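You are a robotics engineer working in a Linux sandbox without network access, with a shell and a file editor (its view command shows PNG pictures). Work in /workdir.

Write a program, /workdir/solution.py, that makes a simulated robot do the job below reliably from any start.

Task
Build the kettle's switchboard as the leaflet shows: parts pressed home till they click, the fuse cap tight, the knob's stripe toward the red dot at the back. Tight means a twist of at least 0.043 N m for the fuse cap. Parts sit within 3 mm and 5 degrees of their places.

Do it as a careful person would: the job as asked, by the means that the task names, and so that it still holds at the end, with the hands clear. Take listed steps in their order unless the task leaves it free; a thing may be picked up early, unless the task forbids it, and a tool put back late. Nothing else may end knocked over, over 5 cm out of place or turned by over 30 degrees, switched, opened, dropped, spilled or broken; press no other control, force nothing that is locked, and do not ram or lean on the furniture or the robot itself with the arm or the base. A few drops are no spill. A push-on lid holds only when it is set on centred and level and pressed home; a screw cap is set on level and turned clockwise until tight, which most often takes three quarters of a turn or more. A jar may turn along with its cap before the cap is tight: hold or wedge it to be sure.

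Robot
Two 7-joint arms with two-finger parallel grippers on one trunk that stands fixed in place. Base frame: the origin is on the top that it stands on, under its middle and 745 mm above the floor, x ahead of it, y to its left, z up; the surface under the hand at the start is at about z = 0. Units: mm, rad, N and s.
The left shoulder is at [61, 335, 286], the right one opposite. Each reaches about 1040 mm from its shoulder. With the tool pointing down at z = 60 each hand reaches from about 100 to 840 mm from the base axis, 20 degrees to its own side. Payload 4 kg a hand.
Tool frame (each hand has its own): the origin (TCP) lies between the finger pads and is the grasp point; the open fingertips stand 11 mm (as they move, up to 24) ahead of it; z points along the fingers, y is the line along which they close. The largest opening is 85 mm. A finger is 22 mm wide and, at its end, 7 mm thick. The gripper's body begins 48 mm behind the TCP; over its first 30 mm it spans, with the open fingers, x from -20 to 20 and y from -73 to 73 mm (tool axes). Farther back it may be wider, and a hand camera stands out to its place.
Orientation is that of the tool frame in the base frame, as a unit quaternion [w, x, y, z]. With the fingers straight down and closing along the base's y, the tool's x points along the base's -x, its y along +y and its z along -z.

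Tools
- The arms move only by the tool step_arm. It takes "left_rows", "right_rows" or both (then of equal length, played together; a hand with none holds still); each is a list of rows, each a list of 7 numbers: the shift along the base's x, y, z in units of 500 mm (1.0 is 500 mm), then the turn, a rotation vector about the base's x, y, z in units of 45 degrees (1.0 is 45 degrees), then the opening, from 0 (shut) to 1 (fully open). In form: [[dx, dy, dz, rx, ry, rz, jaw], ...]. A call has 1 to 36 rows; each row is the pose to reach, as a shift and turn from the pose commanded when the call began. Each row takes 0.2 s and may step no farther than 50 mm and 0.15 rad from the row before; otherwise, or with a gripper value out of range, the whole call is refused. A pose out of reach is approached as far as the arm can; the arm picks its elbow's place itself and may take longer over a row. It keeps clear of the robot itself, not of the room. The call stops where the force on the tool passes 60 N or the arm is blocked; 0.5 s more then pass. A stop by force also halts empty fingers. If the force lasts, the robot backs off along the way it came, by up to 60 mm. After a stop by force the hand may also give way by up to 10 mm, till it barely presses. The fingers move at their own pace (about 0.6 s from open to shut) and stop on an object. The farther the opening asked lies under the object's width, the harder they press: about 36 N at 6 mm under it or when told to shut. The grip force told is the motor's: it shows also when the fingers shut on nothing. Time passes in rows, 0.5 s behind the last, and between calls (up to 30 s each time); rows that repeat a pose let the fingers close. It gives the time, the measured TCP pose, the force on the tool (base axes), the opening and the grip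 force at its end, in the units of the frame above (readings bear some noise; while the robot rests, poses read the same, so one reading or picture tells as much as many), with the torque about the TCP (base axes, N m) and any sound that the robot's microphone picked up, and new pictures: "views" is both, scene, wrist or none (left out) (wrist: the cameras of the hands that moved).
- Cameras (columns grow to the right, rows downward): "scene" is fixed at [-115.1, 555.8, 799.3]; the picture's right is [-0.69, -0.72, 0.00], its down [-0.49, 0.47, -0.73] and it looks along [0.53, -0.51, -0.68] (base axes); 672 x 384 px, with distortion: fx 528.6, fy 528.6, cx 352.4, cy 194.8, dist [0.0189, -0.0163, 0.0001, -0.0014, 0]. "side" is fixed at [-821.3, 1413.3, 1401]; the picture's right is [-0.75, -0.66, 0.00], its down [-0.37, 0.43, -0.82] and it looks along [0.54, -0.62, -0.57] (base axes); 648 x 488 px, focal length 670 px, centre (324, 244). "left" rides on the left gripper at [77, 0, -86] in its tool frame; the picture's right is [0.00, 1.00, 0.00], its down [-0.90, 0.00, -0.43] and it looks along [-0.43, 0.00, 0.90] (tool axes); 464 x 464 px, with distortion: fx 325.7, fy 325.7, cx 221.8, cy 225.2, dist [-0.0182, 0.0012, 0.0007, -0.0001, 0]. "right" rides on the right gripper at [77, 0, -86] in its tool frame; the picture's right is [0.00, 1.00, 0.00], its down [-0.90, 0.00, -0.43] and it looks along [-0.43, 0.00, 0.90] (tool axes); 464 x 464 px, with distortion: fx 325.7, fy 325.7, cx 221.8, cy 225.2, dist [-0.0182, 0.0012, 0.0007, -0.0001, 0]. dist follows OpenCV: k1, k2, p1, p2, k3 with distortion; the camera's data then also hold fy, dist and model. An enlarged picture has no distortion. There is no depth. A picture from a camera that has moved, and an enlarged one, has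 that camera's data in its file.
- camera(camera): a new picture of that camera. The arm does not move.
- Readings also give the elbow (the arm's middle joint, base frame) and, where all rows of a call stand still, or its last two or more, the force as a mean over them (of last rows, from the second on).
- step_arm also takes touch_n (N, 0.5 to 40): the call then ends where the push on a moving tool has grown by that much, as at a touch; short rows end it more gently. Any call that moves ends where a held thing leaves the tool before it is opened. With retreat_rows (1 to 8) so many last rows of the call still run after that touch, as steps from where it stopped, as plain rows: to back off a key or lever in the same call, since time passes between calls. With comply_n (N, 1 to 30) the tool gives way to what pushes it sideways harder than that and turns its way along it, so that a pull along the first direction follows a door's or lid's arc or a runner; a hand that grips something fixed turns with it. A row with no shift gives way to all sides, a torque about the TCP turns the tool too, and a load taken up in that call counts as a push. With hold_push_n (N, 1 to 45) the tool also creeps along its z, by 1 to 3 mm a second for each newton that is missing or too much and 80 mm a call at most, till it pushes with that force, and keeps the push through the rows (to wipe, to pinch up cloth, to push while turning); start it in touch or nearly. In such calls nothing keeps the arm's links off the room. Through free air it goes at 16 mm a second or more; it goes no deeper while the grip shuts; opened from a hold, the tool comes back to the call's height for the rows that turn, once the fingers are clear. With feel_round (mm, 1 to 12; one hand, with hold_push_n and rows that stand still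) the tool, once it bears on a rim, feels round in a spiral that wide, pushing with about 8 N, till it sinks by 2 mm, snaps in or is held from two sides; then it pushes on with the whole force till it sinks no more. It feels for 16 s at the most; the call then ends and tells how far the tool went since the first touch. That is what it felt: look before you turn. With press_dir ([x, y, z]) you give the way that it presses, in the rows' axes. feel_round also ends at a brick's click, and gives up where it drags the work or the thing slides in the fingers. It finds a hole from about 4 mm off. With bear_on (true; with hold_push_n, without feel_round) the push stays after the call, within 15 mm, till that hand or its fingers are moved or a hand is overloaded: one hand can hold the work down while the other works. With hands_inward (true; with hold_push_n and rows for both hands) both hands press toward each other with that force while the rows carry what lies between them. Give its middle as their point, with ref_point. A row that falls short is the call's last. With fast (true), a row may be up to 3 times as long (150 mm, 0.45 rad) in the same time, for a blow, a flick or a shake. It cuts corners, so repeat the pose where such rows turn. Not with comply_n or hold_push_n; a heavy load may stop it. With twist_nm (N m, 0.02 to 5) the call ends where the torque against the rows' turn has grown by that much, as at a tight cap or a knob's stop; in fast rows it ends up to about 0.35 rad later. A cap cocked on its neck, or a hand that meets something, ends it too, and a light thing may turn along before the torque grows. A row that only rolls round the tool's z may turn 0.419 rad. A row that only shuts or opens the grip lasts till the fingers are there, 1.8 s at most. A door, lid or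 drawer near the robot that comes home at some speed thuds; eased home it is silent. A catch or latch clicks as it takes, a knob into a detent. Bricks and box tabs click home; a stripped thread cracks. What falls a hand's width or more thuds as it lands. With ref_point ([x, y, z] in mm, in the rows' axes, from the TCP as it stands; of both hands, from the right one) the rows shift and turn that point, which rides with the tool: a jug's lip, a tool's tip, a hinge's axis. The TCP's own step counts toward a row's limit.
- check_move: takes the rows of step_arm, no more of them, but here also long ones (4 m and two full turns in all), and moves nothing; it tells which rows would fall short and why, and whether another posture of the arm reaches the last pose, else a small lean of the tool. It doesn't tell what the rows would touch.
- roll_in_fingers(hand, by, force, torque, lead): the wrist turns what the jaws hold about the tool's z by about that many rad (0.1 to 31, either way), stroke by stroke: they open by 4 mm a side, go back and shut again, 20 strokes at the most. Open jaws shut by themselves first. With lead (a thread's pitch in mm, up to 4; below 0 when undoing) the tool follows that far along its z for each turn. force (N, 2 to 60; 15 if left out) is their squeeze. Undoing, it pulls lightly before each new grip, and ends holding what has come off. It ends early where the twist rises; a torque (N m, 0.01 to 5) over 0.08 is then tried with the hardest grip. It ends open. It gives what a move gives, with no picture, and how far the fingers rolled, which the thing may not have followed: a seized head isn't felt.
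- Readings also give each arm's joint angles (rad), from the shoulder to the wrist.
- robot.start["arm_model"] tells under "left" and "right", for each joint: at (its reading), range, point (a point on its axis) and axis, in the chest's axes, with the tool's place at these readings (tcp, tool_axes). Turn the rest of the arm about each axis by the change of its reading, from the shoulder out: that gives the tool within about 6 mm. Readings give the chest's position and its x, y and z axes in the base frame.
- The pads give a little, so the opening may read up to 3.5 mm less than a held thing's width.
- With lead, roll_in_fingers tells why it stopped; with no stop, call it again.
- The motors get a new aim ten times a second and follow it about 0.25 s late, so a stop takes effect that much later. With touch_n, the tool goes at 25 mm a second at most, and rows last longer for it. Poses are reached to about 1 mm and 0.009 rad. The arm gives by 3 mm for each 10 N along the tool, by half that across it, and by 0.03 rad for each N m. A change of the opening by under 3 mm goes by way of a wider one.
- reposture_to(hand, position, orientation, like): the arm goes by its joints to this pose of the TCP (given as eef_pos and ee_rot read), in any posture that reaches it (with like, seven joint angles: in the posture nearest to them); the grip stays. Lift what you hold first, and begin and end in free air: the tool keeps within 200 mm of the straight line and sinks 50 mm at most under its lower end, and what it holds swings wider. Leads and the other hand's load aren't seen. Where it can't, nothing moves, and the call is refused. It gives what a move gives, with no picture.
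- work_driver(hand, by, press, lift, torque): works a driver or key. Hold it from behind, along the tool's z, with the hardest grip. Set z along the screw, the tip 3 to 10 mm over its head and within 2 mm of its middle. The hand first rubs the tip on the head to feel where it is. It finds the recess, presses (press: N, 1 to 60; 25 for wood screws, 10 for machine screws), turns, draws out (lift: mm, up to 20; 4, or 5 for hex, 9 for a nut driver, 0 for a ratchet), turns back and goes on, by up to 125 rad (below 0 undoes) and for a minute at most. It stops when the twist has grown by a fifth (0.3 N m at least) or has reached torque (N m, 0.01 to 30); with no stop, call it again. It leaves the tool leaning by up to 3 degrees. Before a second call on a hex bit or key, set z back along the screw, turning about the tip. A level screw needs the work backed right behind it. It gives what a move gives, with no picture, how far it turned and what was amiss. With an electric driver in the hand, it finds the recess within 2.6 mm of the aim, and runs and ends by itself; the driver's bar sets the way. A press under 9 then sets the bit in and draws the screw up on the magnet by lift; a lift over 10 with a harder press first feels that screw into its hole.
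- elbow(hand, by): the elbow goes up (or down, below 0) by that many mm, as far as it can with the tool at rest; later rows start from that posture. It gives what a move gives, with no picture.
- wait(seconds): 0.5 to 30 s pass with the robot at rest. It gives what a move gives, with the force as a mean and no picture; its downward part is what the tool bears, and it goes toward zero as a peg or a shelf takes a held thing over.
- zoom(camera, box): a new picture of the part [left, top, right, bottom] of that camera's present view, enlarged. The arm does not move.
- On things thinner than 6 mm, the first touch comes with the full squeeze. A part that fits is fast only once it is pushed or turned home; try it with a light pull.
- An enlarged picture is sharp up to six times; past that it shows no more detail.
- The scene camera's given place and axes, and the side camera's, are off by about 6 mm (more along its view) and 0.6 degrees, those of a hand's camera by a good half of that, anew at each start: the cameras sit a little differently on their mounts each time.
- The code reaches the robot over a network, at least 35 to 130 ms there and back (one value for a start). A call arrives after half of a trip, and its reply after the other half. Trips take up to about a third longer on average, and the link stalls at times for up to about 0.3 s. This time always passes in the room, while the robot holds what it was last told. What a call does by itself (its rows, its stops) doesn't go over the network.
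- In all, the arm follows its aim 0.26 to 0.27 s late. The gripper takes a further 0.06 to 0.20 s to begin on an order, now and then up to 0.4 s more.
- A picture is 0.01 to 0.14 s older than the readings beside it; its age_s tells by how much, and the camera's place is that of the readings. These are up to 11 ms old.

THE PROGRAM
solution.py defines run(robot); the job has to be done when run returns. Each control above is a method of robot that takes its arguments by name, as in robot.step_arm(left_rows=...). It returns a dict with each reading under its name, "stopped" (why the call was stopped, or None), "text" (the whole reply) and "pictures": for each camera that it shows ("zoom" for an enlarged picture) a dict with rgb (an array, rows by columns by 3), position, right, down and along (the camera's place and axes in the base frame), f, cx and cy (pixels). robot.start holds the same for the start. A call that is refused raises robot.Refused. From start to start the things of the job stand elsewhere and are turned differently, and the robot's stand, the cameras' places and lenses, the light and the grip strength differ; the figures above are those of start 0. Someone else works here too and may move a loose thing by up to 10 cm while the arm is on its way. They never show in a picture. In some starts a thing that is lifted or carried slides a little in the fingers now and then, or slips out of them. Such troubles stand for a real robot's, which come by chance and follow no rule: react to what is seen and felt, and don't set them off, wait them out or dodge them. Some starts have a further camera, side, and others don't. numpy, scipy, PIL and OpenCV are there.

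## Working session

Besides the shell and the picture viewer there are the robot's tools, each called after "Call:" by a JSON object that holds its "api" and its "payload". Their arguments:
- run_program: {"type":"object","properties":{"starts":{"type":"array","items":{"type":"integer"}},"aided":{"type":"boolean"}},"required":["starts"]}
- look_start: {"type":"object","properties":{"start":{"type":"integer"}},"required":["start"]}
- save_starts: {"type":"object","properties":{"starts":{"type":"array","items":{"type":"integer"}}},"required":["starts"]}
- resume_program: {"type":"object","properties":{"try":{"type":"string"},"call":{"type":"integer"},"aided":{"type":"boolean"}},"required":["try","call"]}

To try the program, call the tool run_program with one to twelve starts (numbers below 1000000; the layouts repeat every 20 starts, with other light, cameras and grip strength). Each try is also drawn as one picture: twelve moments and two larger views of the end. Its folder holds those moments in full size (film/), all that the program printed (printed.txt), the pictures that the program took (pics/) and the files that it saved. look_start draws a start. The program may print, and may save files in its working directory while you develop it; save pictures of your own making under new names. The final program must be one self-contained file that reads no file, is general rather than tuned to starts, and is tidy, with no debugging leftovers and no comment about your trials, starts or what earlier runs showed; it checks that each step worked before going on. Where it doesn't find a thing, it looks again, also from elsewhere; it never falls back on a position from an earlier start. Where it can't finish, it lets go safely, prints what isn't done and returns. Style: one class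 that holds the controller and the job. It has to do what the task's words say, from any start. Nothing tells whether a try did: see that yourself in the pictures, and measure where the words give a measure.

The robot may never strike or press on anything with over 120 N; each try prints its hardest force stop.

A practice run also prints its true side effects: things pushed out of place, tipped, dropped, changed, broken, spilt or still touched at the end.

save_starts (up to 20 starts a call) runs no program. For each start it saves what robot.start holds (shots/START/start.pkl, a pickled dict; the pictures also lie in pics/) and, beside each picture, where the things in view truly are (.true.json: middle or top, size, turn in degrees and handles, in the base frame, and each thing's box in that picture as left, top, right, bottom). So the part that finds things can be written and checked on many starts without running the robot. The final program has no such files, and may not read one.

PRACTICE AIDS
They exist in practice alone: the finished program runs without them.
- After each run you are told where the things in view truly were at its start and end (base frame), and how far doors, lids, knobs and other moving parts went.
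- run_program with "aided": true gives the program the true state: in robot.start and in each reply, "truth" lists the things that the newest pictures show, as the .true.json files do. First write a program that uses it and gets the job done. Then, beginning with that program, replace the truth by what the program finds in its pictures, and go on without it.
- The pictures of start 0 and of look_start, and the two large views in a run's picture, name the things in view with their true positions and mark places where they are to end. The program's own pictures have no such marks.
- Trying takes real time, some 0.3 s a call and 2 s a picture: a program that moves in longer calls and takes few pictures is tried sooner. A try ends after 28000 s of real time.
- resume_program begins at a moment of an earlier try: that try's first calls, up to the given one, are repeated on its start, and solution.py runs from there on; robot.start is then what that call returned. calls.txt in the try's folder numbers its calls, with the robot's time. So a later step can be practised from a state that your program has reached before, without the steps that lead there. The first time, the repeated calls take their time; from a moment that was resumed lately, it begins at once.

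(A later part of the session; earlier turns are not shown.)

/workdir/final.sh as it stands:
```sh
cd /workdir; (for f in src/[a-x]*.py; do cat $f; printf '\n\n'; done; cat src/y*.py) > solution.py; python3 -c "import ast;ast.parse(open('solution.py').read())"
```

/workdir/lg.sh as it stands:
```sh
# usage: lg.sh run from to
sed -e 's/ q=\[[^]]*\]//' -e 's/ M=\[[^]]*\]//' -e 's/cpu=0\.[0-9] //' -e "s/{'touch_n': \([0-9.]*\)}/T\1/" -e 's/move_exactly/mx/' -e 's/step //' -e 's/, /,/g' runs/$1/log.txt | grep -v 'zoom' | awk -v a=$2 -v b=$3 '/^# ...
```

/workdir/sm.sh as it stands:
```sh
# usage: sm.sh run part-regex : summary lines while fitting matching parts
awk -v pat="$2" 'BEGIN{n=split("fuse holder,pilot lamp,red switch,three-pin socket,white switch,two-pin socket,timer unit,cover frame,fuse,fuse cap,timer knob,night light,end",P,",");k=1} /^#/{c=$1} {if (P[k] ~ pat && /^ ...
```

Call:
{"api": "run_program", "payload": {"starts": [18,3,6,14], "aided": true}}

```text
start 18: the program ran to its end; ended at 390 s after 249 calls; force stops 0; side effects: none; picture: runs/045_start18/film.png
truly, at the start (base frame, mm): fuse middle [385.0, 250.0, 27.0], turned -90.0 degrees; fuse holder middle [106.0, 11.0, 19.0], turned -35.0 degrees; pilot lamp middle [234.0, -376.0, 26.0], turned 85.0 degrees; red switch middle [288.0, -286.0, 26.0], turned -69.0 degrees; three-pin socket middle [191.0, 267.0, 25.0], turned -15.0 degrees; white switch middle [164.0, 197.0, 26.0], turned 0.0 degrees; two-pin socket middle [469.0, 233.0, 16.0], turned -115.0 degrees; timer unit middle [353.0, -497.0, 21.0], turned -54.0 degrees; cover frame middle [205.0, -60.0, 24.0], turned -90.0 degrees; fuse cap middle [333.0, 259.0, 20.0], turned -136.0 degrees; timer knob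 middle [341.0, -372.0, 18.0], turned 72.0 degrees; night light middle [447.0, -419.0, 25.0], turned -113.0 degrees; leaflet middle [560.0, -160.0, 133.0], turned -90.0 degrees; switchboard case middle [330.0, -60.0, 34.0], turned -90.0 degrees; green work board middle [290.0, -60.0, 14.0], turned -90.0 degrees
truly, at the end (base frame, mm): fuse middle [331.0, 41.0, 70.0], turned 87.0 degrees; fuse holder middle [330.0, 41.0, 58.0], turned -90.0 degrees; pilot lamp middle [234.0, -376.0, 26.0], turned 85.0 degrees; red switch middle [288.0, -286.0, 26.0], turned -69.0 degrees; three-pin socket middle [191.0, 267.0, 25.0], turned -15.0 degrees; white switch middle [164.0, 197.0, 26.0], turned 0.0 degrees; two-pin socket middle [469.0, 233.0, 16.0], turned -115.0 degrees; timer unit middle [353.0, -497.0, 21.0], turned -54.0 degrees; cover frame middle [205.0, -60.0, 24.0], turned -90.0 degrees; fuse cap middle [333.0, 259.0, 20.0], turned -136.0 degrees; timer knob middle [341.0, -372.0, 18.0], turned 71.0 degrees; night light middle [447.0, -419.0, 25.0], turned -113.0 degrees; switchboard case middle [330.0, -60.0, 34.0], turned -90.0 degrees; green work board middle [290.0, -60.0, 14.0], turned -90.0 degrees; leaflet middle [560.0, -160.0, 133.0], turned -90.0 degrees
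Trouble with the fuse: it has left the fingers.
Trouble with the fuse: it has left the fingers.
Trouble with the fuse: it has left the fingers.

start 3: the program ran to its end; ended at 320 s after 192 calls; force stops 0; side effects: none; picture: runs/045_start3/film.png
truly, at the start (base frame, mm): fuse middle [435.0, 200.0, 27.0], turned -90.0 degrees; fuse holder middle [152.0, -46.0, 19.0], turned 142.0 degrees; pilot lamp middle [505.0, -479.0, 21.0], turned 71.0 degrees; red switch middle [387.0, -305.0, 26.0], turned 130.0 degrees; three-pin socket middle [517.0, 275.0, 16.0], turned -17.0 degrees; white switch middle [199.0, 109.0, 26.0], turned 60.0 degrees; two-pin socket middle [340.0, 284.0, 20.0], turned 66.0 degrees; timer unit middle [165.0, -235.0, 25.0], turned -112.0 degrees; cover frame middle [255.0, -110.0, 24.0], turned -90.0 degrees; fuse cap middle [337.0, 134.0, 20.0], turned 55.0 degrees; timer knob middle [398.0, -418.0, 18.0], turned 133.0 degrees; night light middle [193.0, -429.0, 34.0], turned 103.0 degrees; switchboard case middle [380.0, -110.0, 34.0], turned -90.0 degrees; leaflet middle [610.0, -210.0, 133.0], turned -90.0 degrees; green work board middle [340.0, -110.0, 14.0], turned -90.0 degrees
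truly, at the end (base frame, mm): fuse middle [380.0, -9.0, 70.0], turned -16.0 degrees; fuse holder middle [380.0, -9.0, 58.0], turned 90.0 degrees; pilot lamp middle [505.0, -479.0, 21.0], turned 72.0 degrees; red switch middle [387.0, -305.0, 26.0], turned 130.0 degrees; three-pin socket middle [517.0, 275.0, 16.0], turned -17.0 degrees; white switch middle [199.0, 109.0, 26.0], turned 60.0 degrees; two-pin socket middle [340.0, 284.0, 20.0], turned 66.0 degrees; timer unit middle [165.0, -235.0, 25.0], turned -112.0 degrees; cover frame middle [255.0, -110.0, 24.0], turned -90.0 degrees; fuse cap middle [336.0, 134.0, 20.0], turned 54.0 degrees; timer knob middle [398.0, -418.0, 18.0], turned 133.0 degrees; night light middle [193.0, -429.0, 34.0], turned 103.0 degrees; switchboard case middle [380.0, -110.0, 34.0], turned -90.0 degrees; green work board middle [340.0, -110.0, 14.0], turned -90.0 degrees; leaflet middle [610.0, -210.0, 133.0], turned -90.0 degrees
Trouble with the fuse: it has left the fingers.
Trouble with the fuse: it has left the fingers.
Trouble with the fuse: it has left the fingers.

start 6: the program ran to its end; ended at 399 s after 231 calls; force stops 0; side effects: none; picture: runs/045_start6/film.png
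truly, at the start (base frame, mm): fuse middle [385.0, 200.0, 27.0], turned -90.0 degrees; fuse holder middle [398.0, 127.0, 28.0], turned -151.0 degrees; pilot lamp middle [104.0, -30.0, 17.0], turned 4.0 degrees; red switch middle [321.0, -311.0, 26.0], turned 46.0 degrees; three-pin socket middle [379.0, 286.0, 16.0], turned -31.0 degrees; white switch middle [155.0, 49.0, 26.0], turned -158.0 degrees; two-pin socket middle [115.0, 189.0, 20.0], turned 21.0 degrees; timer unit middle [400.0, -327.0, 30.0], turned -73.0 degrees; cover frame middle [205.0, -110.0, 24.0], turned -90.0 degrees; fuse cap middle [229.0, 142.0, 20.0], turned -177.0 degrees; timer knob middle [343.0, -415.0, 18.0], turned 131.0 degrees; night light middle [287.0, -472.0, 34.0], turned -175.0 degrees; leaflet middle [564.0, -282.0, 133.0], turned -91.0 degrees; switchboard case middle [330.0, -110.0, 34.0], turned -90.0 degrees; green work board middle [290.0, -110.0, 14.0], turned -90.0 degrees
truly, at the end (base frame, mm): fuse middle [330.0, -9.0, 70.0], turned -111.0 degrees; fuse holder middle [330.0, -9.0, 58.0], turned -90.0 degrees; pilot lamp middle [104.0, -30.0, 17.0], turned 4.0 degrees; red switch middle [321.0, -311.0, 26.0], turned 46.0 degrees; three-pin socket middle [379.0, 286.0, 16.0], turned -31.0 degrees; white switch middle [155.0, 49.0, 26.0], turned -158.0 degrees; two-pin socket middle [115.0, 189.0, 20.0], turned 21.0 degrees; timer unit middle [400.0, -327.0, 30.0], turned -73.0 degrees; cover frame middle [205.0, -110.0, 24.0], turned -90.0 degrees; fuse cap middle [229.0, 142.0, 20.0], turned -177.0 degrees; timer knob middle [343.0, -415.0, 18.0], turned 131.0 degrees; night light middle [287.0, -472.0, 34.0], turned -175.0 degrees; switchboard case middle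 [330.0, -110.0, 34.0], turned -90.0 degrees; green work board middle [290.0, -110.0, 14.0], turned -90.0 degrees; leaflet middle [564.0, -282.0, 133.0], turned -91.0 degrees
Trouble with the fuse: it has left the fingers.
Trouble with the fuse: it has left the fingers.
Trouble with the fuse: it has left the fingers.

start 14: the program ran to its end; ended at 329 s after 218 calls; force stops 0; side effects: none; picture: runs/045_start14/film.png
truly, at the start (base frame, mm): fuse middle [435.0, 300.0, 27.0], turned -90.0 degrees; fuse holder middle [618.0, 157.0, 19.0], turned -148.0 degrees; pilot lamp middle [393.0, -427.0, 17.0], turned 149.0 degrees; red switch middle [407.0, -264.0, 26.0], turned 95.0 degrees; three-pin socket middle [336.0, 223.0, 25.0], turned 35.0 degrees; white switch middle [290.0, 159.0, 26.0], turned 6.0 degrees; two-pin socket middle [512.0, 156.0, 20.0], turned -104.0 degrees; timer unit middle [168.0, -273.0, 21.0], turned -84.0 degrees; cover frame middle [255.0, -10.0, 24.0], turned -90.0 degrees; fuse cap middle [400.0, 289.0, 20.0], turned -115.0 degrees; timer knob middle [337.0, -332.0, 18.0], turned 20.0 degrees; night light middle [241.0, -217.0, 34.0], turned 44.0 degrees; leaflet middle [610.0, -113.0, 133.0], turned -92.0 degrees; switchboard case middle [380.0, -10.0, 34.0], turned -90.0 degrees; green work board middle [340.0, -10.0, 14.0], turned -90.0 degrees
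truly, at the end (base frame, mm): fuse middle [380.0, 90.0, 70.0], turned 16.0 degrees; fuse holder middle [380.0, 91.0, 58.0], turned 90.0 degrees; pilot lamp middle [393.0, -427.0, 17.0], turned 149.0 degrees; red switch middle [407.0, -264.0, 26.0], turned 95.0 degrees; three-pin socket middle [336.0, 223.0, 25.0], turned 35.0 degrees; white switch middle [290.0, 159.0, 26.0], turned 6.0 degrees; two-pin socket middle [512.0, 156.0, 20.0], turned -104.0 degrees; timer unit middle [168.0, -273.0, 21.0], turned -84.0 degrees; cover frame middle [255.0, -10.0, 24.0], turned -90.0 degrees; fuse cap middle [400.0, 289.0, 20.0], turned -115.0 degrees; timer knob middle [337.0, -332.0, 18.0], turned 20.0 degrees; night light middle [241.0, -217.0, 34.0], turned 44.0 degrees; switchboard case middle [380.0, -10.0, 34.0], turned -90.0 degrees; green work board middle [340.0, -10.0, 14.0], turned -90.0 degrees; leaflet middle [610.0, -113.0, 133.0], turned -92.0 degrees
Trouble with the fuse: it has left the fingers.
Trouble with the fuse: it has left the fingers.
Trouble with the fuse: it has left the fingers.
```

```bash
cd /workdir && for s in 18 3 6 14; do echo == $s; sh sm.sh 045_start$s 'pilot' 130 | grep "plan\|look_at" | awk '/plan/{printf "%s %s %s %s | ",$1,$14,$15,$16} /look_at/{print $5,$8,$9,$10}'; done; sh lg.sh 045_start18 100 250 170 | grep "feel_way T3" -A1; cp -r src keep/src_045; sh final.sh
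```

```text
== 18
#117 slant 0 seat | 0.60 [384.9,249.8,9.0] tilt 0.0
#139 slant 45 seat | 0.74 [344.3,164.6,12.0] tilt 90.0
#162 slant 0 rest | 0.77 [396.6,140.3,12.0] tilt 90.0
#176 slant 60 seat | 0.72 [338.4,330.0,3.0] tilt 90.0
#203 slant 60 seat | 0.76 [288.2,106.4,12.0] tilt 90.0
== 3
#99 slant 0 seat | 0.70 [435.4,200.2,9.0] tilt 0.0
#117 slant 60 seat | 0.78 [365.6,125.7,12.0] tilt 90.0
#139 slant 54 seat | 0.75 [348.4,124.2,15.9] tilt 85.9
#161 slant 45 seat | 0.77 [376.5,136.8,12.0] tilt 90.0
== 6
#98 slant 0 seat | 0.71 [385.5,199.3,9.0] tilt 0.0
#121 slant 60 seat | 0.74 [330.3,130.1,12.0] tilt 90.0
#145 slant 0 rest | 0.68 [350.2,76.3,12.0] tilt 90.0
#158 slant 45 seat | 0.79 [338.3,88.1,12.0] tilt 90.0
#187 slant 0 rest | 0.77 [358.9,161.9,12.0] tilt 90.0
#201 slant 45 seat | 0.76 [297.8,218.7,12.0] tilt 90.0
== 14
#102 slant 0 seat | 0.69 [434.7,299.7,9.0] tilt 0.0
#124 slant 0 rest | 0.76 [399.3,197.3,12.0] tilt 90.0
#140 slant 60 seat | 0.72 [303.9,304.8,12.0] tilt 90.0
#166 slant 45 seat | 0.73 [433.8,280.3,12.0] tilt 90.0
#191 slant 60 seat | 0.73 [418.3,198.3,12.0] tilt 90.0
```

```bash
cd /workdir && for s in 042_start7 043_start1 043_start15; do echo == $s; sh sm.sh $s 'fuse cap' 150 | grep -v "search\|find_way\|sight_held" | tail -n +3 | head -22; done; sh sm.sh 043_start10 'white|night' 150 | grep -v "search\|find_way\|sight_held" | head -30
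```

```text
== 042_start7
#505 DROP fuse cap [331.8,207.6,101.0] tilt 0.3 yaw 10.4
#508 PRINT Trouble with the fuse cap: it has left the fingers.
#514 fit_in_place fuse cap sup 0.18 col 0.94 [0.1,0.2,4.0] tilt 0.0 yaw -0.4
#514 find_caught fuse cap sup 0.52 col 0.88 [1.5,8.5,22.5] tilt 42.9 yaw -1.8
#518 plan fuse cap left cost 1.47 w 20 spare 18 grasp [-0.54,4.47,27.29] r[-12.7,11.2,96.2] slant 28 seat [378.9,140.8,72.5] tilt 0.0 yaw 0.3
#522 look_at_part fuse cap sup 0.35 col -0.64 [391.5,129.6,103.6] tilt 131.2 yaw 80.5 moved [ 15.3 178.6]
#522 PRINT Trouble with the fuse cap: it is not where it was seen.
#527 fit_in_place fuse cap sup 0.18 col 0.94 [0.3,-0.2,4.0] tilt 0.0 yaw -0.4
#527 find_caught fuse cap sup 0.51 col 0.88 [1.8,8.6,24.2] tilt 44.9 yaw 9.3
#531 plan fuse cap left cost 1.51 w 20 spare 18 grasp [0.76,4.83,28.74] r[-10.6,12.4,80.5] slant 30 seat [379.5,141.0,72.5] tilt 0.0 yaw 30.2
#535 look_at_part fuse cap sup 0.30 col -0.73 [382.1,129.6,111.5] tilt 138.8 yaw 105.0 moved [ 20.7 178.5]
#535 PRINT Trouble with the fuse cap: it is not where it was seen.
#540 fit_in_place fuse cap sup 0.19 col 0.93 [0.4,-0.0,4.0] tilt 0.0 yaw -0.8
#540 find_caught fuse cap sup 0.58 col 0.81 [2.1,-10.1,28.7] tilt 71.5 yaw -4.3
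#545 plan fuse cap left cost 0.87 w 20 spare 18 grasp [0.0,0.0,29.08] r[0.0,0.0,150.0] slant 0 seat [379.2,141.1,72.5] tilt 0.0 yaw 0.3
#547 look_at_part fuse cap sup 0.72 col 0.89 [332.4,206.8,9.0] tilt 0.0 yaw -22.6 moved [0.3 3.1]
#572 fit_in_place fuse cap sup 0.63 col 0.79 [-0.0,0.3,-0.0] tilt 0.0 yaw -1.2
#572 inspect fuse cap 0.0 []
#572 fit ========== fuse cap done
== 043_start1
#518 DROP fuse cap [357.6,169.0,100.6] tilt 0.2 yaw 171.8
#521 PRINT Trouble with the fuse cap: it has left the fingers.
#525 fit_in_place fuse cap sup 0.16 col 0.64 [-0.3,-0.5,4.0] tilt 0.0 yaw 0.0
#525 find_caught fuse cap sup 0.55 col 0.74 [-2.8,16.3,28.7] tilt 38.8 yaw -2.1
#531 plan fuse cap left cost 1.32 w 20 spare 18 grasp [0.27,4.88,28.74] r[-11.4,12.0,86.3] slant 24 seat [380.1,90.7,72.5] tilt 0.0 yaw 29.9
#535 look_at_part fuse cap sup 0.35 col -0.38 [390.9,92.6,117.4] tilt 134.2 yaw 90.5 moved [ 19.6 177.5]
#535 PRINT Trouble with the fuse cap: it is not where it was seen.
#540 fit_in_place fuse cap sup 0.24 col 0.68 [0.0,-1.2,4.0] tilt 0.0 yaw -0.8
#540 find_caught fuse cap sup 0.52 col 0.72 [-2.5,-5.4,31.4] tilt 57.5 yaw 6.6
#545 plan fuse cap left cost 0.81 w 20 spare 18 grasp [0.0,0.0,29.08] r[0.0,0.0,-30.0] slant 0 seat [378.5,91.0,72.5] tilt 0.0 yaw 150.5
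#547 look_at_part fuse cap sup 0.56 col 0.87 [360.0,166.5,30.0] tilt 175.1 yaw -46.8 moved [ 21.  175.4]
#547 plan fuse cap left cost 6.28 w 20 spare 18 grasp [-16.18,-9.34,-8.18] r[35.2,-131.2,14.6] slant 42 rest [247.3,153.5,19.4] tilt 90.0 yaw -3.6
#549 look_at_part fuse cap sup 0.75 col 0.57 [360.1,168.7,9.0] tilt 0.0 yaw 106.4 moved [ 21.1 175.2]
#549 plan fuse cap left cost 0.81 w 20 spare 18 grasp [0.0,0.0,29.08] r[0.0,0.0,-30.0] slant 0 seat [378.5,91.0,72.5] tilt 0.0 yaw 150.5
#551 look_at_part fuse cap sup 0.58 col 0.80 [360.4,165.6,29.9] tilt 173.7 yaw -52.8 moved [ 21.2 174. ]
#551 plan fuse cap left cost 6.17 w 20 spare 18 grasp [-16.18,-9.34,-8.18] r[35.2,-131.2,14.6] slant 41 rest [247.0,153.5,19.4] tilt 90.0 yaw -5.4
#553 look_at_part fuse cap sup 0.79 col 0.32 [359.9,168.8,9.0] tilt 0.0 yaw 100.8 moved [ 21.2 173.9]
#553 plan fuse cap left cost 0.81 w 20 spare 18 grasp [0.0,0.0,29.08] r[0.0,0.0,-30.0] slant 0 seat [378.5,91.0,72.5] tilt 0.0 yaw 150.5
#555 look_at_part fuse cap sup 0.70 col 0.90 [360.1,167.4,9.0] tilt 0.0 yaw 130.0 moved [1.4 1.1]
#580 fit_in_place fuse cap sup 0.73 col 0.83 [0.1,0.2,0.0] tilt 0.0 yaw -0.7
#580 inspect fuse cap 0.0 []
#580 fit ========== fuse cap done
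== 043_start15
#514 DROP fuse cap [317.0,302.7,69.8] tilt 0.1 yaw -79.2
#517 PRINT Trouble with the fuse cap: it has left the fingers.
#522 fit_in_place fuse cap sup 0.21 col 0.61 [-0.4,0.1,0.0] tilt 0.0 yaw -0.0
#522 find_caught fuse cap sup 0.69 col 0.75 [-1.4,21.0,26.6] tilt 69.6 yaw -5.2
#526 plan fuse cap right cost 2.27 w 20 spare 18 grasp [-0.97,5.19,30.19] r[-13.2,10.9,99.9] slant 55 seat [379.8,91.4,72.5] tilt 0.0 yaw 150.0
#532 look_at_part fuse cap sup 0.28 col -0.69 [414.4,83.4,99.3] tilt 64.9 yaw -94.3 moved [16.8  5.9]
#532 PRINT Trouble with the fuse cap: it is not where it was seen.
#537 fit_in_place fuse cap sup 0.23 col 0.45 [0.3,-1.7,-0.0] tilt 0.0 yaw -0.6
#537 find_caught fuse cap sup 0.69 col 0.62 [-1.3,21.5,25.3] tilt 70.1 yaw -1.2
#542 plan fuse cap right cost 2.25 w 20 spare 18 grasp [0.17,4.5,27.29] r[-11.5,11.9,87.3] slant 55 seat [379.0,91.1,72.5] tilt 0.0 yaw -179.7
#548 look_at_part fuse cap sup 0.24 col -0.72 [405.1,88.9,97.7] tilt 70.0 yaw -87.4 moved [6.3 5.3]
#548 PRINT Trouble with the fuse cap: it is not where it was seen.
#553 fit_in_place fuse cap sup 0.31 col 0.53 [-0.6,-1.6,0.0] tilt 0.0 yaw 0.3
#553 find_caught fuse cap sup 0.55 col 0.61 [-1.0,17.4,20.3] tilt 43.3 yaw 0.5
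#557 plan fuse cap right cost 0.97 w 20 spare 18 grasp [0.0,0.0,29.08] r[-0.0,-0.0,-120.0] slant 0 seat [378.9,90.8,72.5] tilt 0.0 yaw 30.3
#561 look_at_part fuse cap sup 0.70 col 0.92 [317.5,304.3,9.0] tilt 0.0 yaw 49.3 moved [1.7 3. ]
#586 fit_in_place fuse cap sup 0.59 col 0.82 [0.3,0.4,-0.0] tilt 0.0 yaw -2.5
#586 inspect fuse cap 0.0 []
#586 fit ========== fuse cap done
#203 plan white switch right cost 0.58 w 40 spare 18 grasp [-7.0,0.0,40.53] r[0.0,0.0,180.0] slant 0 seat [329.9,-71.4,49.0] tilt 0.0 yaw 90.0
#207 look_at_part white switch sup 0.01 col -0.97 [225.8,165.3,4.9] tilt 7.0 yaw -114.1 moved [14.9 80.6]
#207 PRINT Trouble with the white switch: it is not where it was seen.
#219 plan white switch right cost 0.80 w 40 spare 18 grasp [7.0,-0.0,40.53] r[0.0,0.0,180.0] slant 0 seat [329.9,-71.4,49.0] tilt 0.0 yaw -90.0
#223 look_at_part white switch sup 0.72 col 0.86 [164.2,241.3,9.0] tilt 0.0 yaw 9.6 moved [0.9 0. ]
#244 fit_in_place white switch sup 0.65 col 0.66 [-0.1,-0.1,0.0] tilt 0.0 yaw 0.5
#244 inspect white switch 0.5 ['snap']
#244 fit ========== white switch done
#533 plan night light right cost 3.58 w 34 spare 18 grasp [21.5,-0.0,14.58] r[155.9,-0.0,90.0] slant 14 rest [284.0,-413.0,28.6] tilt 90.0 yaw -90.0
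#537 look_at_part night light sup 0.81 col 0.78 [475.9,-518.3,40.1] tilt 134.5 yaw 127.9 moved [1.4 1. ]
#548 plan night light left cost 3.18 w 34 spare 18 grasp [16.65,-0.0,41.83] r[46.6,-0.0,173.9] slant 60 seat [329.7,-105.1,61.0] tilt 0.0 yaw 90.0
#554 look_at_part night light sup 0.83 col 0.82 [283.6,-415.1,28.1] tilt 91.0 yaw 78.3 moved [2. 1.]
#559 DROP night light [287.2,-376.4,111.1] tilt 85.2 yaw -178.0
#562 PRINT Trouble with the night light: it has left the fingers.
#571 fit_in_place night light sup 0.16 col -0.99 [-1.6,-1.6,-0.0] tilt 0.0 yaw -0.1
#572 fit_in_place night light sup 0.20 col -0.48 [0.2,1.0,0.0] tilt 0.0 yaw -0.3
#572 find_caught night light sup 0.53 col -0.48 [-5.9,4.0,16.6] tilt 22.0 yaw -5.0
#576 fit_in_place night light sup 0.29 col -0.71 [0.4,0.5,0.0] tilt 0.0 yaw 0.1
#576 find_caught night light sup 0.42 col -0.37 [7.6,-3.4,32.6] tilt 47.8 yaw 4.8
#577 plan night light right cost 2.97 w 38 spare 18 grasp [0.0,10.65,45.44] r[-23.5,-23.5,-87.8] slant 59 seat [329.4,-105.7,61.0] tilt 0.0 yaw -90.1
#581 look_at_part night light sup 0.84 col 0.81 [285.9,-246.3,26.6] tilt 91.2 yaw 4.8 moved [1.2 2.5]
#583 PRINT Trouble with the night light: the fingers met something.
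#589 fit_in_place night light sup 0.16 col -0.99 [-1.8,-1.7,0.0] tilt 0.0 yaw -0.1
#593 plan night light right cost 4.46 w 38 spare 18 grasp [0.0,10.65,45.44] r[-23.5,-23.5,-87.8] slant 59 seat [329.4,-105.7,61.0] tilt 0.0 yaw -90.1
#597 look_at_part night light sup 0.82 col 0.81 [285.3,-246.4,26.7] tilt 91.2 yaw 4.9 moved [1.  2.5]
#630 fit_in_place night light sup 0.82 col 0.81 [0.3,0.3,0.0] tilt 0.0 yaw 0.4
#630 inspect night light 0.4 ['snap']
#630 fit ========== night light done
```

```bash
cd /workdir && grep -n "part is not FUSE" src/y2_search.py && cat final.sh && wc -l src/*.py solution.py && ls runs | tail -5 && ls keep
```

```text
168:            if found.support < 0.55 and part is not FUSE:
cd /workdir; (for f in src/[a-x]*.py; do cat $f; printf '\n\n'; done; cat src/y*.py) > solution.py; python3 -c "import ast;ast.parse(open('solution.py').read())"
   201 src/a_geom.py
   127 src/b_things.py
   191 src/c1_pictures.py
   490 src/c2_find.py
   248 src/d_arm.py
    89 src/e_grasps.py
   268 src/y1_control.py
   235 src/y2_search.py
   117 src/y3_plan.py
   371 src/y4_job.py
  2349 solution.py
  4686 total
044_start6
045_start14
045_start18
045_start3
045_start6
big.pkl
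cal.pkl
poses.pkl
solution_032.py
solution_039.py
src_019
src_022
src_023
src_027
src_028
src_029
src_032
src_038
src_039
src_045
```

```bash
cd /workdir && cat src/y2_search.py
```

```text
    # ------------------------------------------------------------ finding the workplace and the parts

    def survey(self):
        for hand in HANDS:
            self.move(hand, raised(self.aim[hand], 330))
        for hand in HANDS * 2:
            self.park(hand)
        views = self.find_workplace()
        self.calibrate_cameras()
        for view in views:
            view.T = view.tool @ self.mount[view.hand]
        self.board = best_fit(BOARD, around(self.board, 4), views, (8, 5, 3, 2, 1.5), LEVEL)[0]
        self.leaflet = best_fit(LEAFLET, around(self.leaflet, 4), views, (8, 5, 3, 2, 1.5), LEVEL)[0]
        self.last_seen[FRAME.name] = self.board @ FRAME_REST
        self.locate_frame(views)

    def find_workplace(self):
        """Find the board, the case and the leaflet; gives the views that show them."""
        views = []
        for pair in ((1, 5), (2, 6), (0, 4), (3, 7)):
            views += [self.look(hand) for hand, station in (STATIONS[i] for i in pair) if self.go(hand, station)]
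            for view in views:
                if self.mat.get(view.hand) is None:
                    self.mat[view.hand] = mat_colour(view)
            if any(self.mat.get(hand) is None for hand in HANDS):
                continue
            for view in views:
                read_shades(view, self.mat[view.hand])
            is_mat = FITS[COLOURS.index("mat")] > 0.7
            mat = np.vstack([on_level(view, np.argwhere(is_mat[view.shade])[::20, ::-1], BOARD_TOP) for view in views])
            x, y, _ = np.percentile(mat, (2, 98), 0).mean(0)
            board, board_support = find_level(BOARD, shift(x, y, BOARD_TOP) @ turn(EZ, -90), (50, 90, 15), views)
            case, case_support = find_level(CASE, board @ shift(0, 40, CASE_TOP - BOARD_TOP), (110, 110, 20), views)
            if min(board_support, case_support) > 0.25:
                self.leaflet = find_level(LEAFLET, board @ shift(90, 175, -BOARD_TOP), (70, 200, 10), views)[0]
                self.board, self.case = board, case
                return views
        raise RuntimeError("the case on its board is not to be seen")

    def look_at_case(self, hand):
        """Two pictures of the case from near by."""
        (x, y, _), side = self.case[:3, 3], 1 if hand == "left" else -1
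        stations = camera_over(x + 60, y, 290), camera_over(x, y - side * 80, 270, 90 * side)
        return [self.look(hand) for station in stations
                if any(self.go(hand, shift(-back) @ station) for back in (0, 40, 80))]

    def calibrate_cameras(self):
        """Learn how the cameras sit on the hands by looking at the case from far and near."""
        for _ in range(3):
            views = []
            for hand, station in (STATIONS[5], STATIONS[1]):
                if self.go(hand, station):
                    views.append(self.look(hand, self.case[:3, 3], 340))
                views += self.look_at_case(hand)
            mounts, case, hands = calibrate(views, self.mount, self.case)
            for view in views:
                view.T = view.tool @ mounts[view.hand]
            agreeing = [view.hand for view in views if edge_support(CASE, case, [view], 1.0)[0] > 0.4]
            if all(min(hands.count(hand), agreeing.count(hand)) >= 2 for hand in HANDS) and len(agreeing) >= len(hands):
                self.mount, self.case = mounts, case
                return
            self.find_case()
        raise RuntimeError("the cameras do not agree on where the case is")

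    def find_case(self):
        """Look for the case afresh, from high up."""
        shape, views = assembly(*self.built), []
        for hand, station in (STATIONS[i] for i in (1, 5, 6, 2)):
            if self.go(hand, station):
                views.append(self.look(hand))
                case, support = find_level(shape, self.case, (110, 110, 30), views)
                if support > 0.45:
                    self.case = case
                    return
        raise RuntimeError("the case is not to be seen")

    def missing(self):
        return [name for name in PARTS if name not in self.loose and name not in self.built]

    def forget(self, name):
        if name in self.loose:
            self.last_seen[name] = self.loose.pop(name)

    def refute(self, part):
        """Forget a part, and note that it was not to be had where it seemed to be."""
        self.refuted[part.name].append(self.loose[part.name])
        self.forget(part.name)

    def search(self, part):
        """Look for a part, first where it last was and then all over the table; other parts are noted on the way."""
        rounds = [STATIONS, FURTHER_STATIONS]
        if part.name in self.last_seen:
            over_it = shift(40) @ self.last_seen[part.name]
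            rounds.insert(0, sorted(STATIONS, key=lambda station: beside(station[1], over_it))[:2])
        close_views = []
        for stations in rounds:
            wide_views = [self.scan(hand, part, close_views) for hand, station in stations if self.go(hand, station)]
            if FRAME.name in self.missing():
                self.locate_frame(wide_views)
            self.name_spots(close_views)
            if stations is rounds[0] and part.name in self.last_seen.keys() - self.loose:
                self.search_case(part)
            if part.name in self.loose:
                return
        self.refuted[part.name].clear()
        raise RuntimeError("it is not to be seen")

    def search_case(self, part):
        """Look whether a part that was last near the case lies on it, where its colours do not give it away."""
        if part is not FRAME and beside(self.last_seen[part.name], self.case) < 200:
            views = self.look_at_case(min(HANDS, key=self.is_parked))
            self.sight_case(views)
            found = find_on_case(part, self.case, views, surroundings(self.things()))
            if found.support > 0.5 and self.is_credible(found):
                self.loose[part.name] = found.T

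    def scan(self, hand, wanted, close_views):
        """Look around from here, and closely at whatever is not accounted for; gives the wide view."""
        if self.opening[hand] < 85:
            self.grip(hand, 85)
        wide = self.look(hand)
        explain(wide, self.things(but=self.loose), 4)
        for name, T in list(self.loose.items()):
            colour, area = colour_scores(PARTS[name].shape, T[None], [wide], 300)
            if area[0] > 250 and colour[0] < -0.3 * area[0]:
                self.forget(name)
        for part in map(PARTS.get, self.missing()):
            if part.stand is not None:
                self.check_stand(wide, part)
        if wanted.name in self.last_seen.keys() - self.loose:
            self.check_seat(wide, wanted)
        explain(wide, self.things(), 4)
        for spot in find_spots(wide, self.board):
            earlier = [view for view in close_views if view.clear and np.linalg.norm(view.aim - spot.point) < 20]
            if len(earlier) < (3 if spot.whole else 1):
                size = max(90, spot.size + 30)
                view = self.look(hand, spot.point, size, round(3.3 * size))
                view.aim, view.clear = spot.point, spot.whole
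                close_views.append(view)
        return wide

    def look_at_place(self, wide, part, place):
        """A close view of a place for a part, or none where the wide view does not show all of its top."""
        width, depth, height = part.shape.size
        if not in_sight(wide, apply(place, block(width, depth, height, height)),
                        surroundings(self.things()).screens).all():
            return []
        return [self.look(wide.hand, apply(place, part.shape.middle), max(90, 1.3 * part.shape.size.max()))]

    def check_stand(self, wide, part):
        """Note a part if it is on its stand."""
        place = self.board @ part.stand
        views = self.look_at_place(wide, part, place)
        if views:
            found = self.fit_in_place(part, [place], views)
            if found.plausible and beside(found.T, place) < 5:
                self.loose[part.name] = found.T

    def check_seat(self, wide, part):
        """Note a part that was last near its seat if it sits in its guide or is caught there."""
        seat = self.case @ part.seat
        views = beside(self.last_seen[part.name], seat) < 40 and self.look_at_place(wide, part, seat)
        if views:
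            self.sight_case([wide])
            seat = self.case @ part.seat
            found = self.fit_in_place(part, [shift(z=z) @ seat for z in np.arange(0, part.entry - 2, 4)], views)
            if found.support < 0.55 and part is not FUSE:
                found = best_of([found, find_caught(part, seat, views, surroundings(self.things()))])
            if found.support > 0.54 and self.is_credible(found):
                self.loose[part.name] = found.T

    def fit_in_place(self, part, places, views):
        """The best fit of a part that stands upright in one of these poses, measured from its stand or the case."""
        on_case = beside(places[0], self.case @ part.seat) < 10
        shape, base = (assembly(*self.built), self.case) if on_case else (BOARD, self.board)
        error = fit_pose(shape, base, views, (4, 2.5, 1.5, 1), SLIDING) @ inverse(base)
        scene = surroundings(self.things(but=[part.name]))
        scene.screens = moved_planes(error, scene.screens)
        reaches = (0.7, 0.6) if part is FUSE else (2, 1.5, 1, 0.7)
        fits = [fit_pose(part.shape, error @ T, views, reaches, LEVEL, scene.screens) for T in places]
        return best_of(judge(part, follow_stripe(part, T, views, scene.screens), views, scene) for T in fits)

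    def locate_frame(self, views):
        things = self.things()
        for view in views:
            explain(view, things, 0)
        place = self.last_seen[FRAME.name]
        found = find_frame(shift(*place[:3, 3]) @ turn(EZ, heading(place)), views, surroundings(things))
        if found.support > 0.4:
            self.loose[FRAME.name] = found.T

    def is_credible(self, fit):
        """Whether a fit is plausible, clear of the trunk, and not where that part has twice been sought in vain."""
        corners = apply(fit.T, fit.part.shape.corners)
        return (fit.plausible and clearance(np.c_[corners, np.zeros(len(corners))], (), self.trunk_spheres()) > -8
                and sum(beside(fit.T, T) < 25 for T in self.refuted[fit.part.name]) < 2)

    def name_spots(self, views):
        """Recognise missing parts in close views; each one found makes its neighbours easier to make out."""
        found = True
        while found and set(self.missing()) - {FRAME.name}:
            things = self.things()
            spots = []
            for view in views:
                explain(view, things)
                spots += [spot for spot in find_spots(view, self.board)
                          if spot.whole or np.linalg.norm(spot.point - view.aim) < 35]
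            names = [name for name in self.missing() if name != FRAME.name]
            found = identify(names, spots, surroundings(things), self.is_credible)
            self.loose.update({name: fit.T for name, fit in found.items()})

    def look_at_part(self, hand, part, T):
        """Fit a part close up near the pose where it should be; or another part, if that fits clearly better."""
        middle = apply(T, part.shape.middle)
        if middle[2] > CASE_TOP - 10:
            self.sight_case([self.look(hand)])
        scene = surroundings(self.things(but=[part.name]))
        views = [self.look(hand, middle, 1.3 * part.shape.size.max() + 40)]
        if part.stand is not None and gap(T, self.board @ part.stand)[0] < 6 and tilt(T) < 5:
            found = self.fit_in_place(part, [self.board @ part.stand], views)
            if found.plausible and found.support > 0.55:
                return found
        found = refine(part, T, views, scene)
        if found.support < 0.55:
            steps = [(keep, 30, (size, size, size), (size, size, size / 3))
                     for keep, size in ((1, 5), (8, 4), (6, 2), (3, 1))]
            guesses = climb(part.shape, T[None], views, steps, lambda poses: poses, 200)
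            found = best_of([found, *(refine(part, guess, views, scene) for guess in guesses)])
        other = found if part is FRAME else best_lookalike(found, views, scene)
        found = other if other.score > 1.03 * found.score else found
        found.T = follow_stripe(part, found.T, views, scene.screens)
        rivals = [best_lookalike(refine(other, found.T, views, scene), views, scene)
                  for other in PARTS.values() if other.name not in self.built and same_footprint(other, part)]
        return best_of([found, *(rival for rival in rivals if rival.plausible and rival.score > 1.15 * found.score)])
```

```bash
cd /workdir && cat src/b_things.py
```

```text
# ---------------------------------------------------------------- the things of the job
# Each thing's own axes: x along the switchboard, y toward its back, z up.

BOARD_TOP, CASE_TOP = 9.0, 59.0
SLOTS = ((-100.8, 22), (-78.2, 22), (-55.6, 22), (-22.0, 44), (11.6, 22), (45.2, 44), (89.8, 44))
CASE = make_shape([(block(280, 104, -50, -40), "brown"), (block(248, 66, -40, 0), "white")],
                  [(outline(width - 3.4, 34.6, 0, x), EZ, "any") for x, width in SLOTS], spacing=3)
FUSE_STAND, LIGHT_STAND, FRAME_REST = shift(-310, 95), shift(320, 92), shift(0, -85, 10)
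BOARD = make_shape([(block(735.6, 295.6, -1, 0), "mat"), (block(28, 28, 0, 12, *FUSE_STAND[:2, 3]), "wood"),
                    (block(48, 40, 0, 18, *LIGHT_STAND[:2, 3]), "any"),
                    *[(block(12, 70, 0, 10, x, FRAME_REST[1, 3]), "wood") for x in (-80, 80)]], spacing=6)
LEAFLET = make_shape([(np.array([(x, y, z) for x in (-210, 210) for y, z in ((0, 0), (124, 265), (128, 263), (6, 0))]),
                       "print"), (block(420, 189, 0, 1, y=100.5), "print")], spacing=8)
LEAFLET_ROOM = np.array([(x, y, z) for x in (-210, 210) for y, z in ((0, 0), (124, 265), (130, 265), (195, 0))])

ROOM = [block(4000, 4000, -200, -BOARD_TOP), block(740, 300, -BOARD_TOP, 0), block(4000, 200, -BOARD_TOP, 2000, y=545),
        block(200, 4000, -BOARD_TOP, 2000, x=795)]
TABLE_TOP = np.array([(-615, -380), (615, 355)])
UNSEEN_ROOM = [block(4000, 4000, -200, 110), block(600, 4000, 0, 275, x=750), block(200, 4000, 0, 2000, x=835),
               block(4000, 200, 0, 2000, y=-775)]


def module(width, colour, solids=(), marks=()):
    """A flange on a black body with a brass clip at either end."""
    body = np.vstack([block(width - 6.4, 31.6, 0, 0), block(width - 4, 34, 1.2, 20.15)])
    clip = (-3.1, 3), (3.1, 3), (3.1, 12), (-3.1, 12)
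    clips = [(np.array([(x, side * 17.0, z) for x, z in clip]), side * EY, "any") for side in (-1, 1)]
    return make_shape([(body, "black"), (block(width - 0.3, 39.7, 20.15, 30.85), colour), *solids], [*clips, *marks])


def rocker(colour):
    return [(np.vstack([block(17, 0, 31, 32.4), block(17, 0, 31, 34, y=y)]), colour) for y in (-16, 16)]


def holes(*places):
    return [(ring(diameter, 31, x, y, 16), EZ, "any") for diameter, x, y in places]


def dial():
    ticks = [(apply(turn(EZ, angle), outline(0.6, 3.1, 31, 0, 16)), EZ, None) for angle in range(30, 360, 30)]
    return [(ring(5, 31, 0, 16.6, 12), EZ, "red"), *ticks]


def rounded_box(width, depth, low, high, radius):
    inset = [(0, 1, 1), (1, 0, 1), (1, 1, 0), (0.3, 0.3, 1), (0.3, 1, 0.3), (1, 0.3, 0.3)]
    return np.vstack([block(width - 2 * radius * i, depth - 2 * radius * k, low + radius * n, high - radius * n)
                      for i, k, n in inset])


def make_part(name, shape, seat, band, entry, release, press, folds=2, is_round=False, stand=None, clicks=True):
    """
    seat: its place in the case's axes; band: the heights between which it is gripped;
    entry, release: how far over its seat it meets its guide, and where it is let go;
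    press: the opening and height of the fingertips that press it home, and their force;
    folds: how many turns of it fit (0: any); stand: its holder in the board's axes, if it cannot stand alone;
    clicks: whether it has a catch.
    """
    return SimpleNamespace(name=name, shape=shape, seat=seat, band=band, entry=entry, release=release, press=press,
                           folds=folds, is_round=is_round, stand=stand, clicks=clicks)


def slot_part(name, slot, shape, top=31.0, folds=2):
    return make_part(name, shape, shift(SLOTS[slot][0], 0, -20), (20, 31), 20, 10, (22, top, 25), folds)


PARTS = {part.name: part for part in (
    slot_part("fuse holder", 0, module(22, "black", [(lathe((11.4, 31), (11.4, 37), (10.6, 38)), "black")],
                                       [(ring(8, 38, sides=16), EZ, None)])),
    slot_part("pilot lamp", 1, module(22, "orange", [(block(16, 30, 31, 33), "orange")]), 33),
    slot_part("red switch", 2, module(22, "red", rocker("red")), 33.7),
    slot_part("three-pin socket", 3, module(44, "white", marks=holes((7.4, 0, 11), (5.5, -9.5, -8), (5.5, 9.5, -8))),
              folds=1),
    slot_part("white switch", 4, module(22, "white", rocker("white")), 33.7),
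    slot_part("two-pin socket", 5, module(44, "grey", marks=holes((5.9, -9.5, 0), (5.9, 9.5, 0)))),
    slot_part("timer unit", 6, module(44, "white", [(lathe((6, 31), (6, 40.5), (4, 42), sides=12), "steel")], dial()),
              folds=1),
    make_part("cover frame",
              make_shape([*[(block(246, 9.4, 0, 9, y=y), "gold") for y in (-25.3, 25.3)],
                          *[(block(10.4, 41.2, 0, 9, x=x), "gold") for x in (-117.8, 117.8)]], spacing=3),
              shift(), band=(0, 9), entry=11, release=3, press=(45, 9, 30)),
    make_part("fuse",
              make_shape([(lathe((6, low), (6, high), sides=16), colour)
                          for low, high, colour in ((6, 29, "any"), (0, 6, "steel"), (29, 35, "steel"))], spacing=1),
              shift(SLOTS[0][0], 0, -6.7), band=(0, 35), entry=24.7, release=6, press=(0, 35, 4),
              folds=0, is_round=True, stand=FUSE_STAND, clicks=False),
    make_part("fuse cap",
              make_shape([(lathe((19.6, 0), (19.3, 21)), "black")], [(ring(12.6, 0), -EZ, None)]),
              shift(SLOTS[0][0], 0, 11), band=(0, 21), entry=7.5, release=2.5, press=(0, 21, 4),
              folds=0, is_round=True, clicks=False),
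    make_part("timer knob",
              make_shape([(lathe((25.3, 0), (23.5, 17)), "black")],
                         [(outline(2.6, 11, 17.8, 0, 5.6), EZ, "white"), (ring(6.4, 0, sides=12), -EZ, None)]),
              shift(SLOTS[6][0], 0, 11.3), band=(0, 17), entry=10.7, release=4, press=(0, 17, 6),
              folds=1, is_round=True),
    make_part("night light",
              make_shape([(rounded_box(38, 34, 16, 38, 3), "green"),
                          (lathe((27, 38), (26, 42), (21.5, 46), (12, 49), (3, 50)), "white"),
                          *[(lathe((2.4, 0), (4.2, 2), (4.2, 16), x=x, sides=8), "any") for x in (-9.5, 9.5)]]),
              shift(SLOTS[5][0], 0, -5), band=(18, 36), entry=16, release=7, press=(0, 50, 40),
              stand=LIGHT_STAND @ shift(z=1)))}
FRAME, FUSE, CAP, KNOB = map(PARTS.get, ("cover frame", "fuse", "fuse cap", "timer knob"))
CAP_PITCH, CAP_TORQUE = 1.5, 0.12
TURN_TOLERANCE = 4.5
ASTRIDE = 31  # the opening at which the fingertips bear on a module beside its cap or knob
STRIPE = make_shape([(block(2.6, 11, 17.7, 17.8, y=5.6), "white")], spacing=0.7)


def seats(part):
    """All the turns of a part's seat that are as good as one another."""
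    return [part.seat @ turn(EZ, angle) for angle in range(0, 360, 360 // (part.folds or 12))]


def misturn(part, T):
    """By how many degrees a part at T, in the case's axes, is turned from the nearest way that it should sit."""
    return part.folds and (heading(T) + 180 / part.folds) % (360 / part.folds) - 180 / part.folds


@functools.cache
def assembly(*names):
    """The case with these parts in their places, as one shape."""
    solids, marks = list(CASE.solids), list(CASE.marks)
    for part in map(PARTS.get, names):
        solids += [(apply(part.seat, points), colour) for points, colour in part.shape.solids
                   if apply(part.seat, points)[:, 2].max() > 0.5]
        marks += [(apply(part.seat, points), normal, colour) for points, normal, colour in part.shape.marks
                  if normal[2] > 0.5]
    return make_shape(solids, marks, spacing=3)
```

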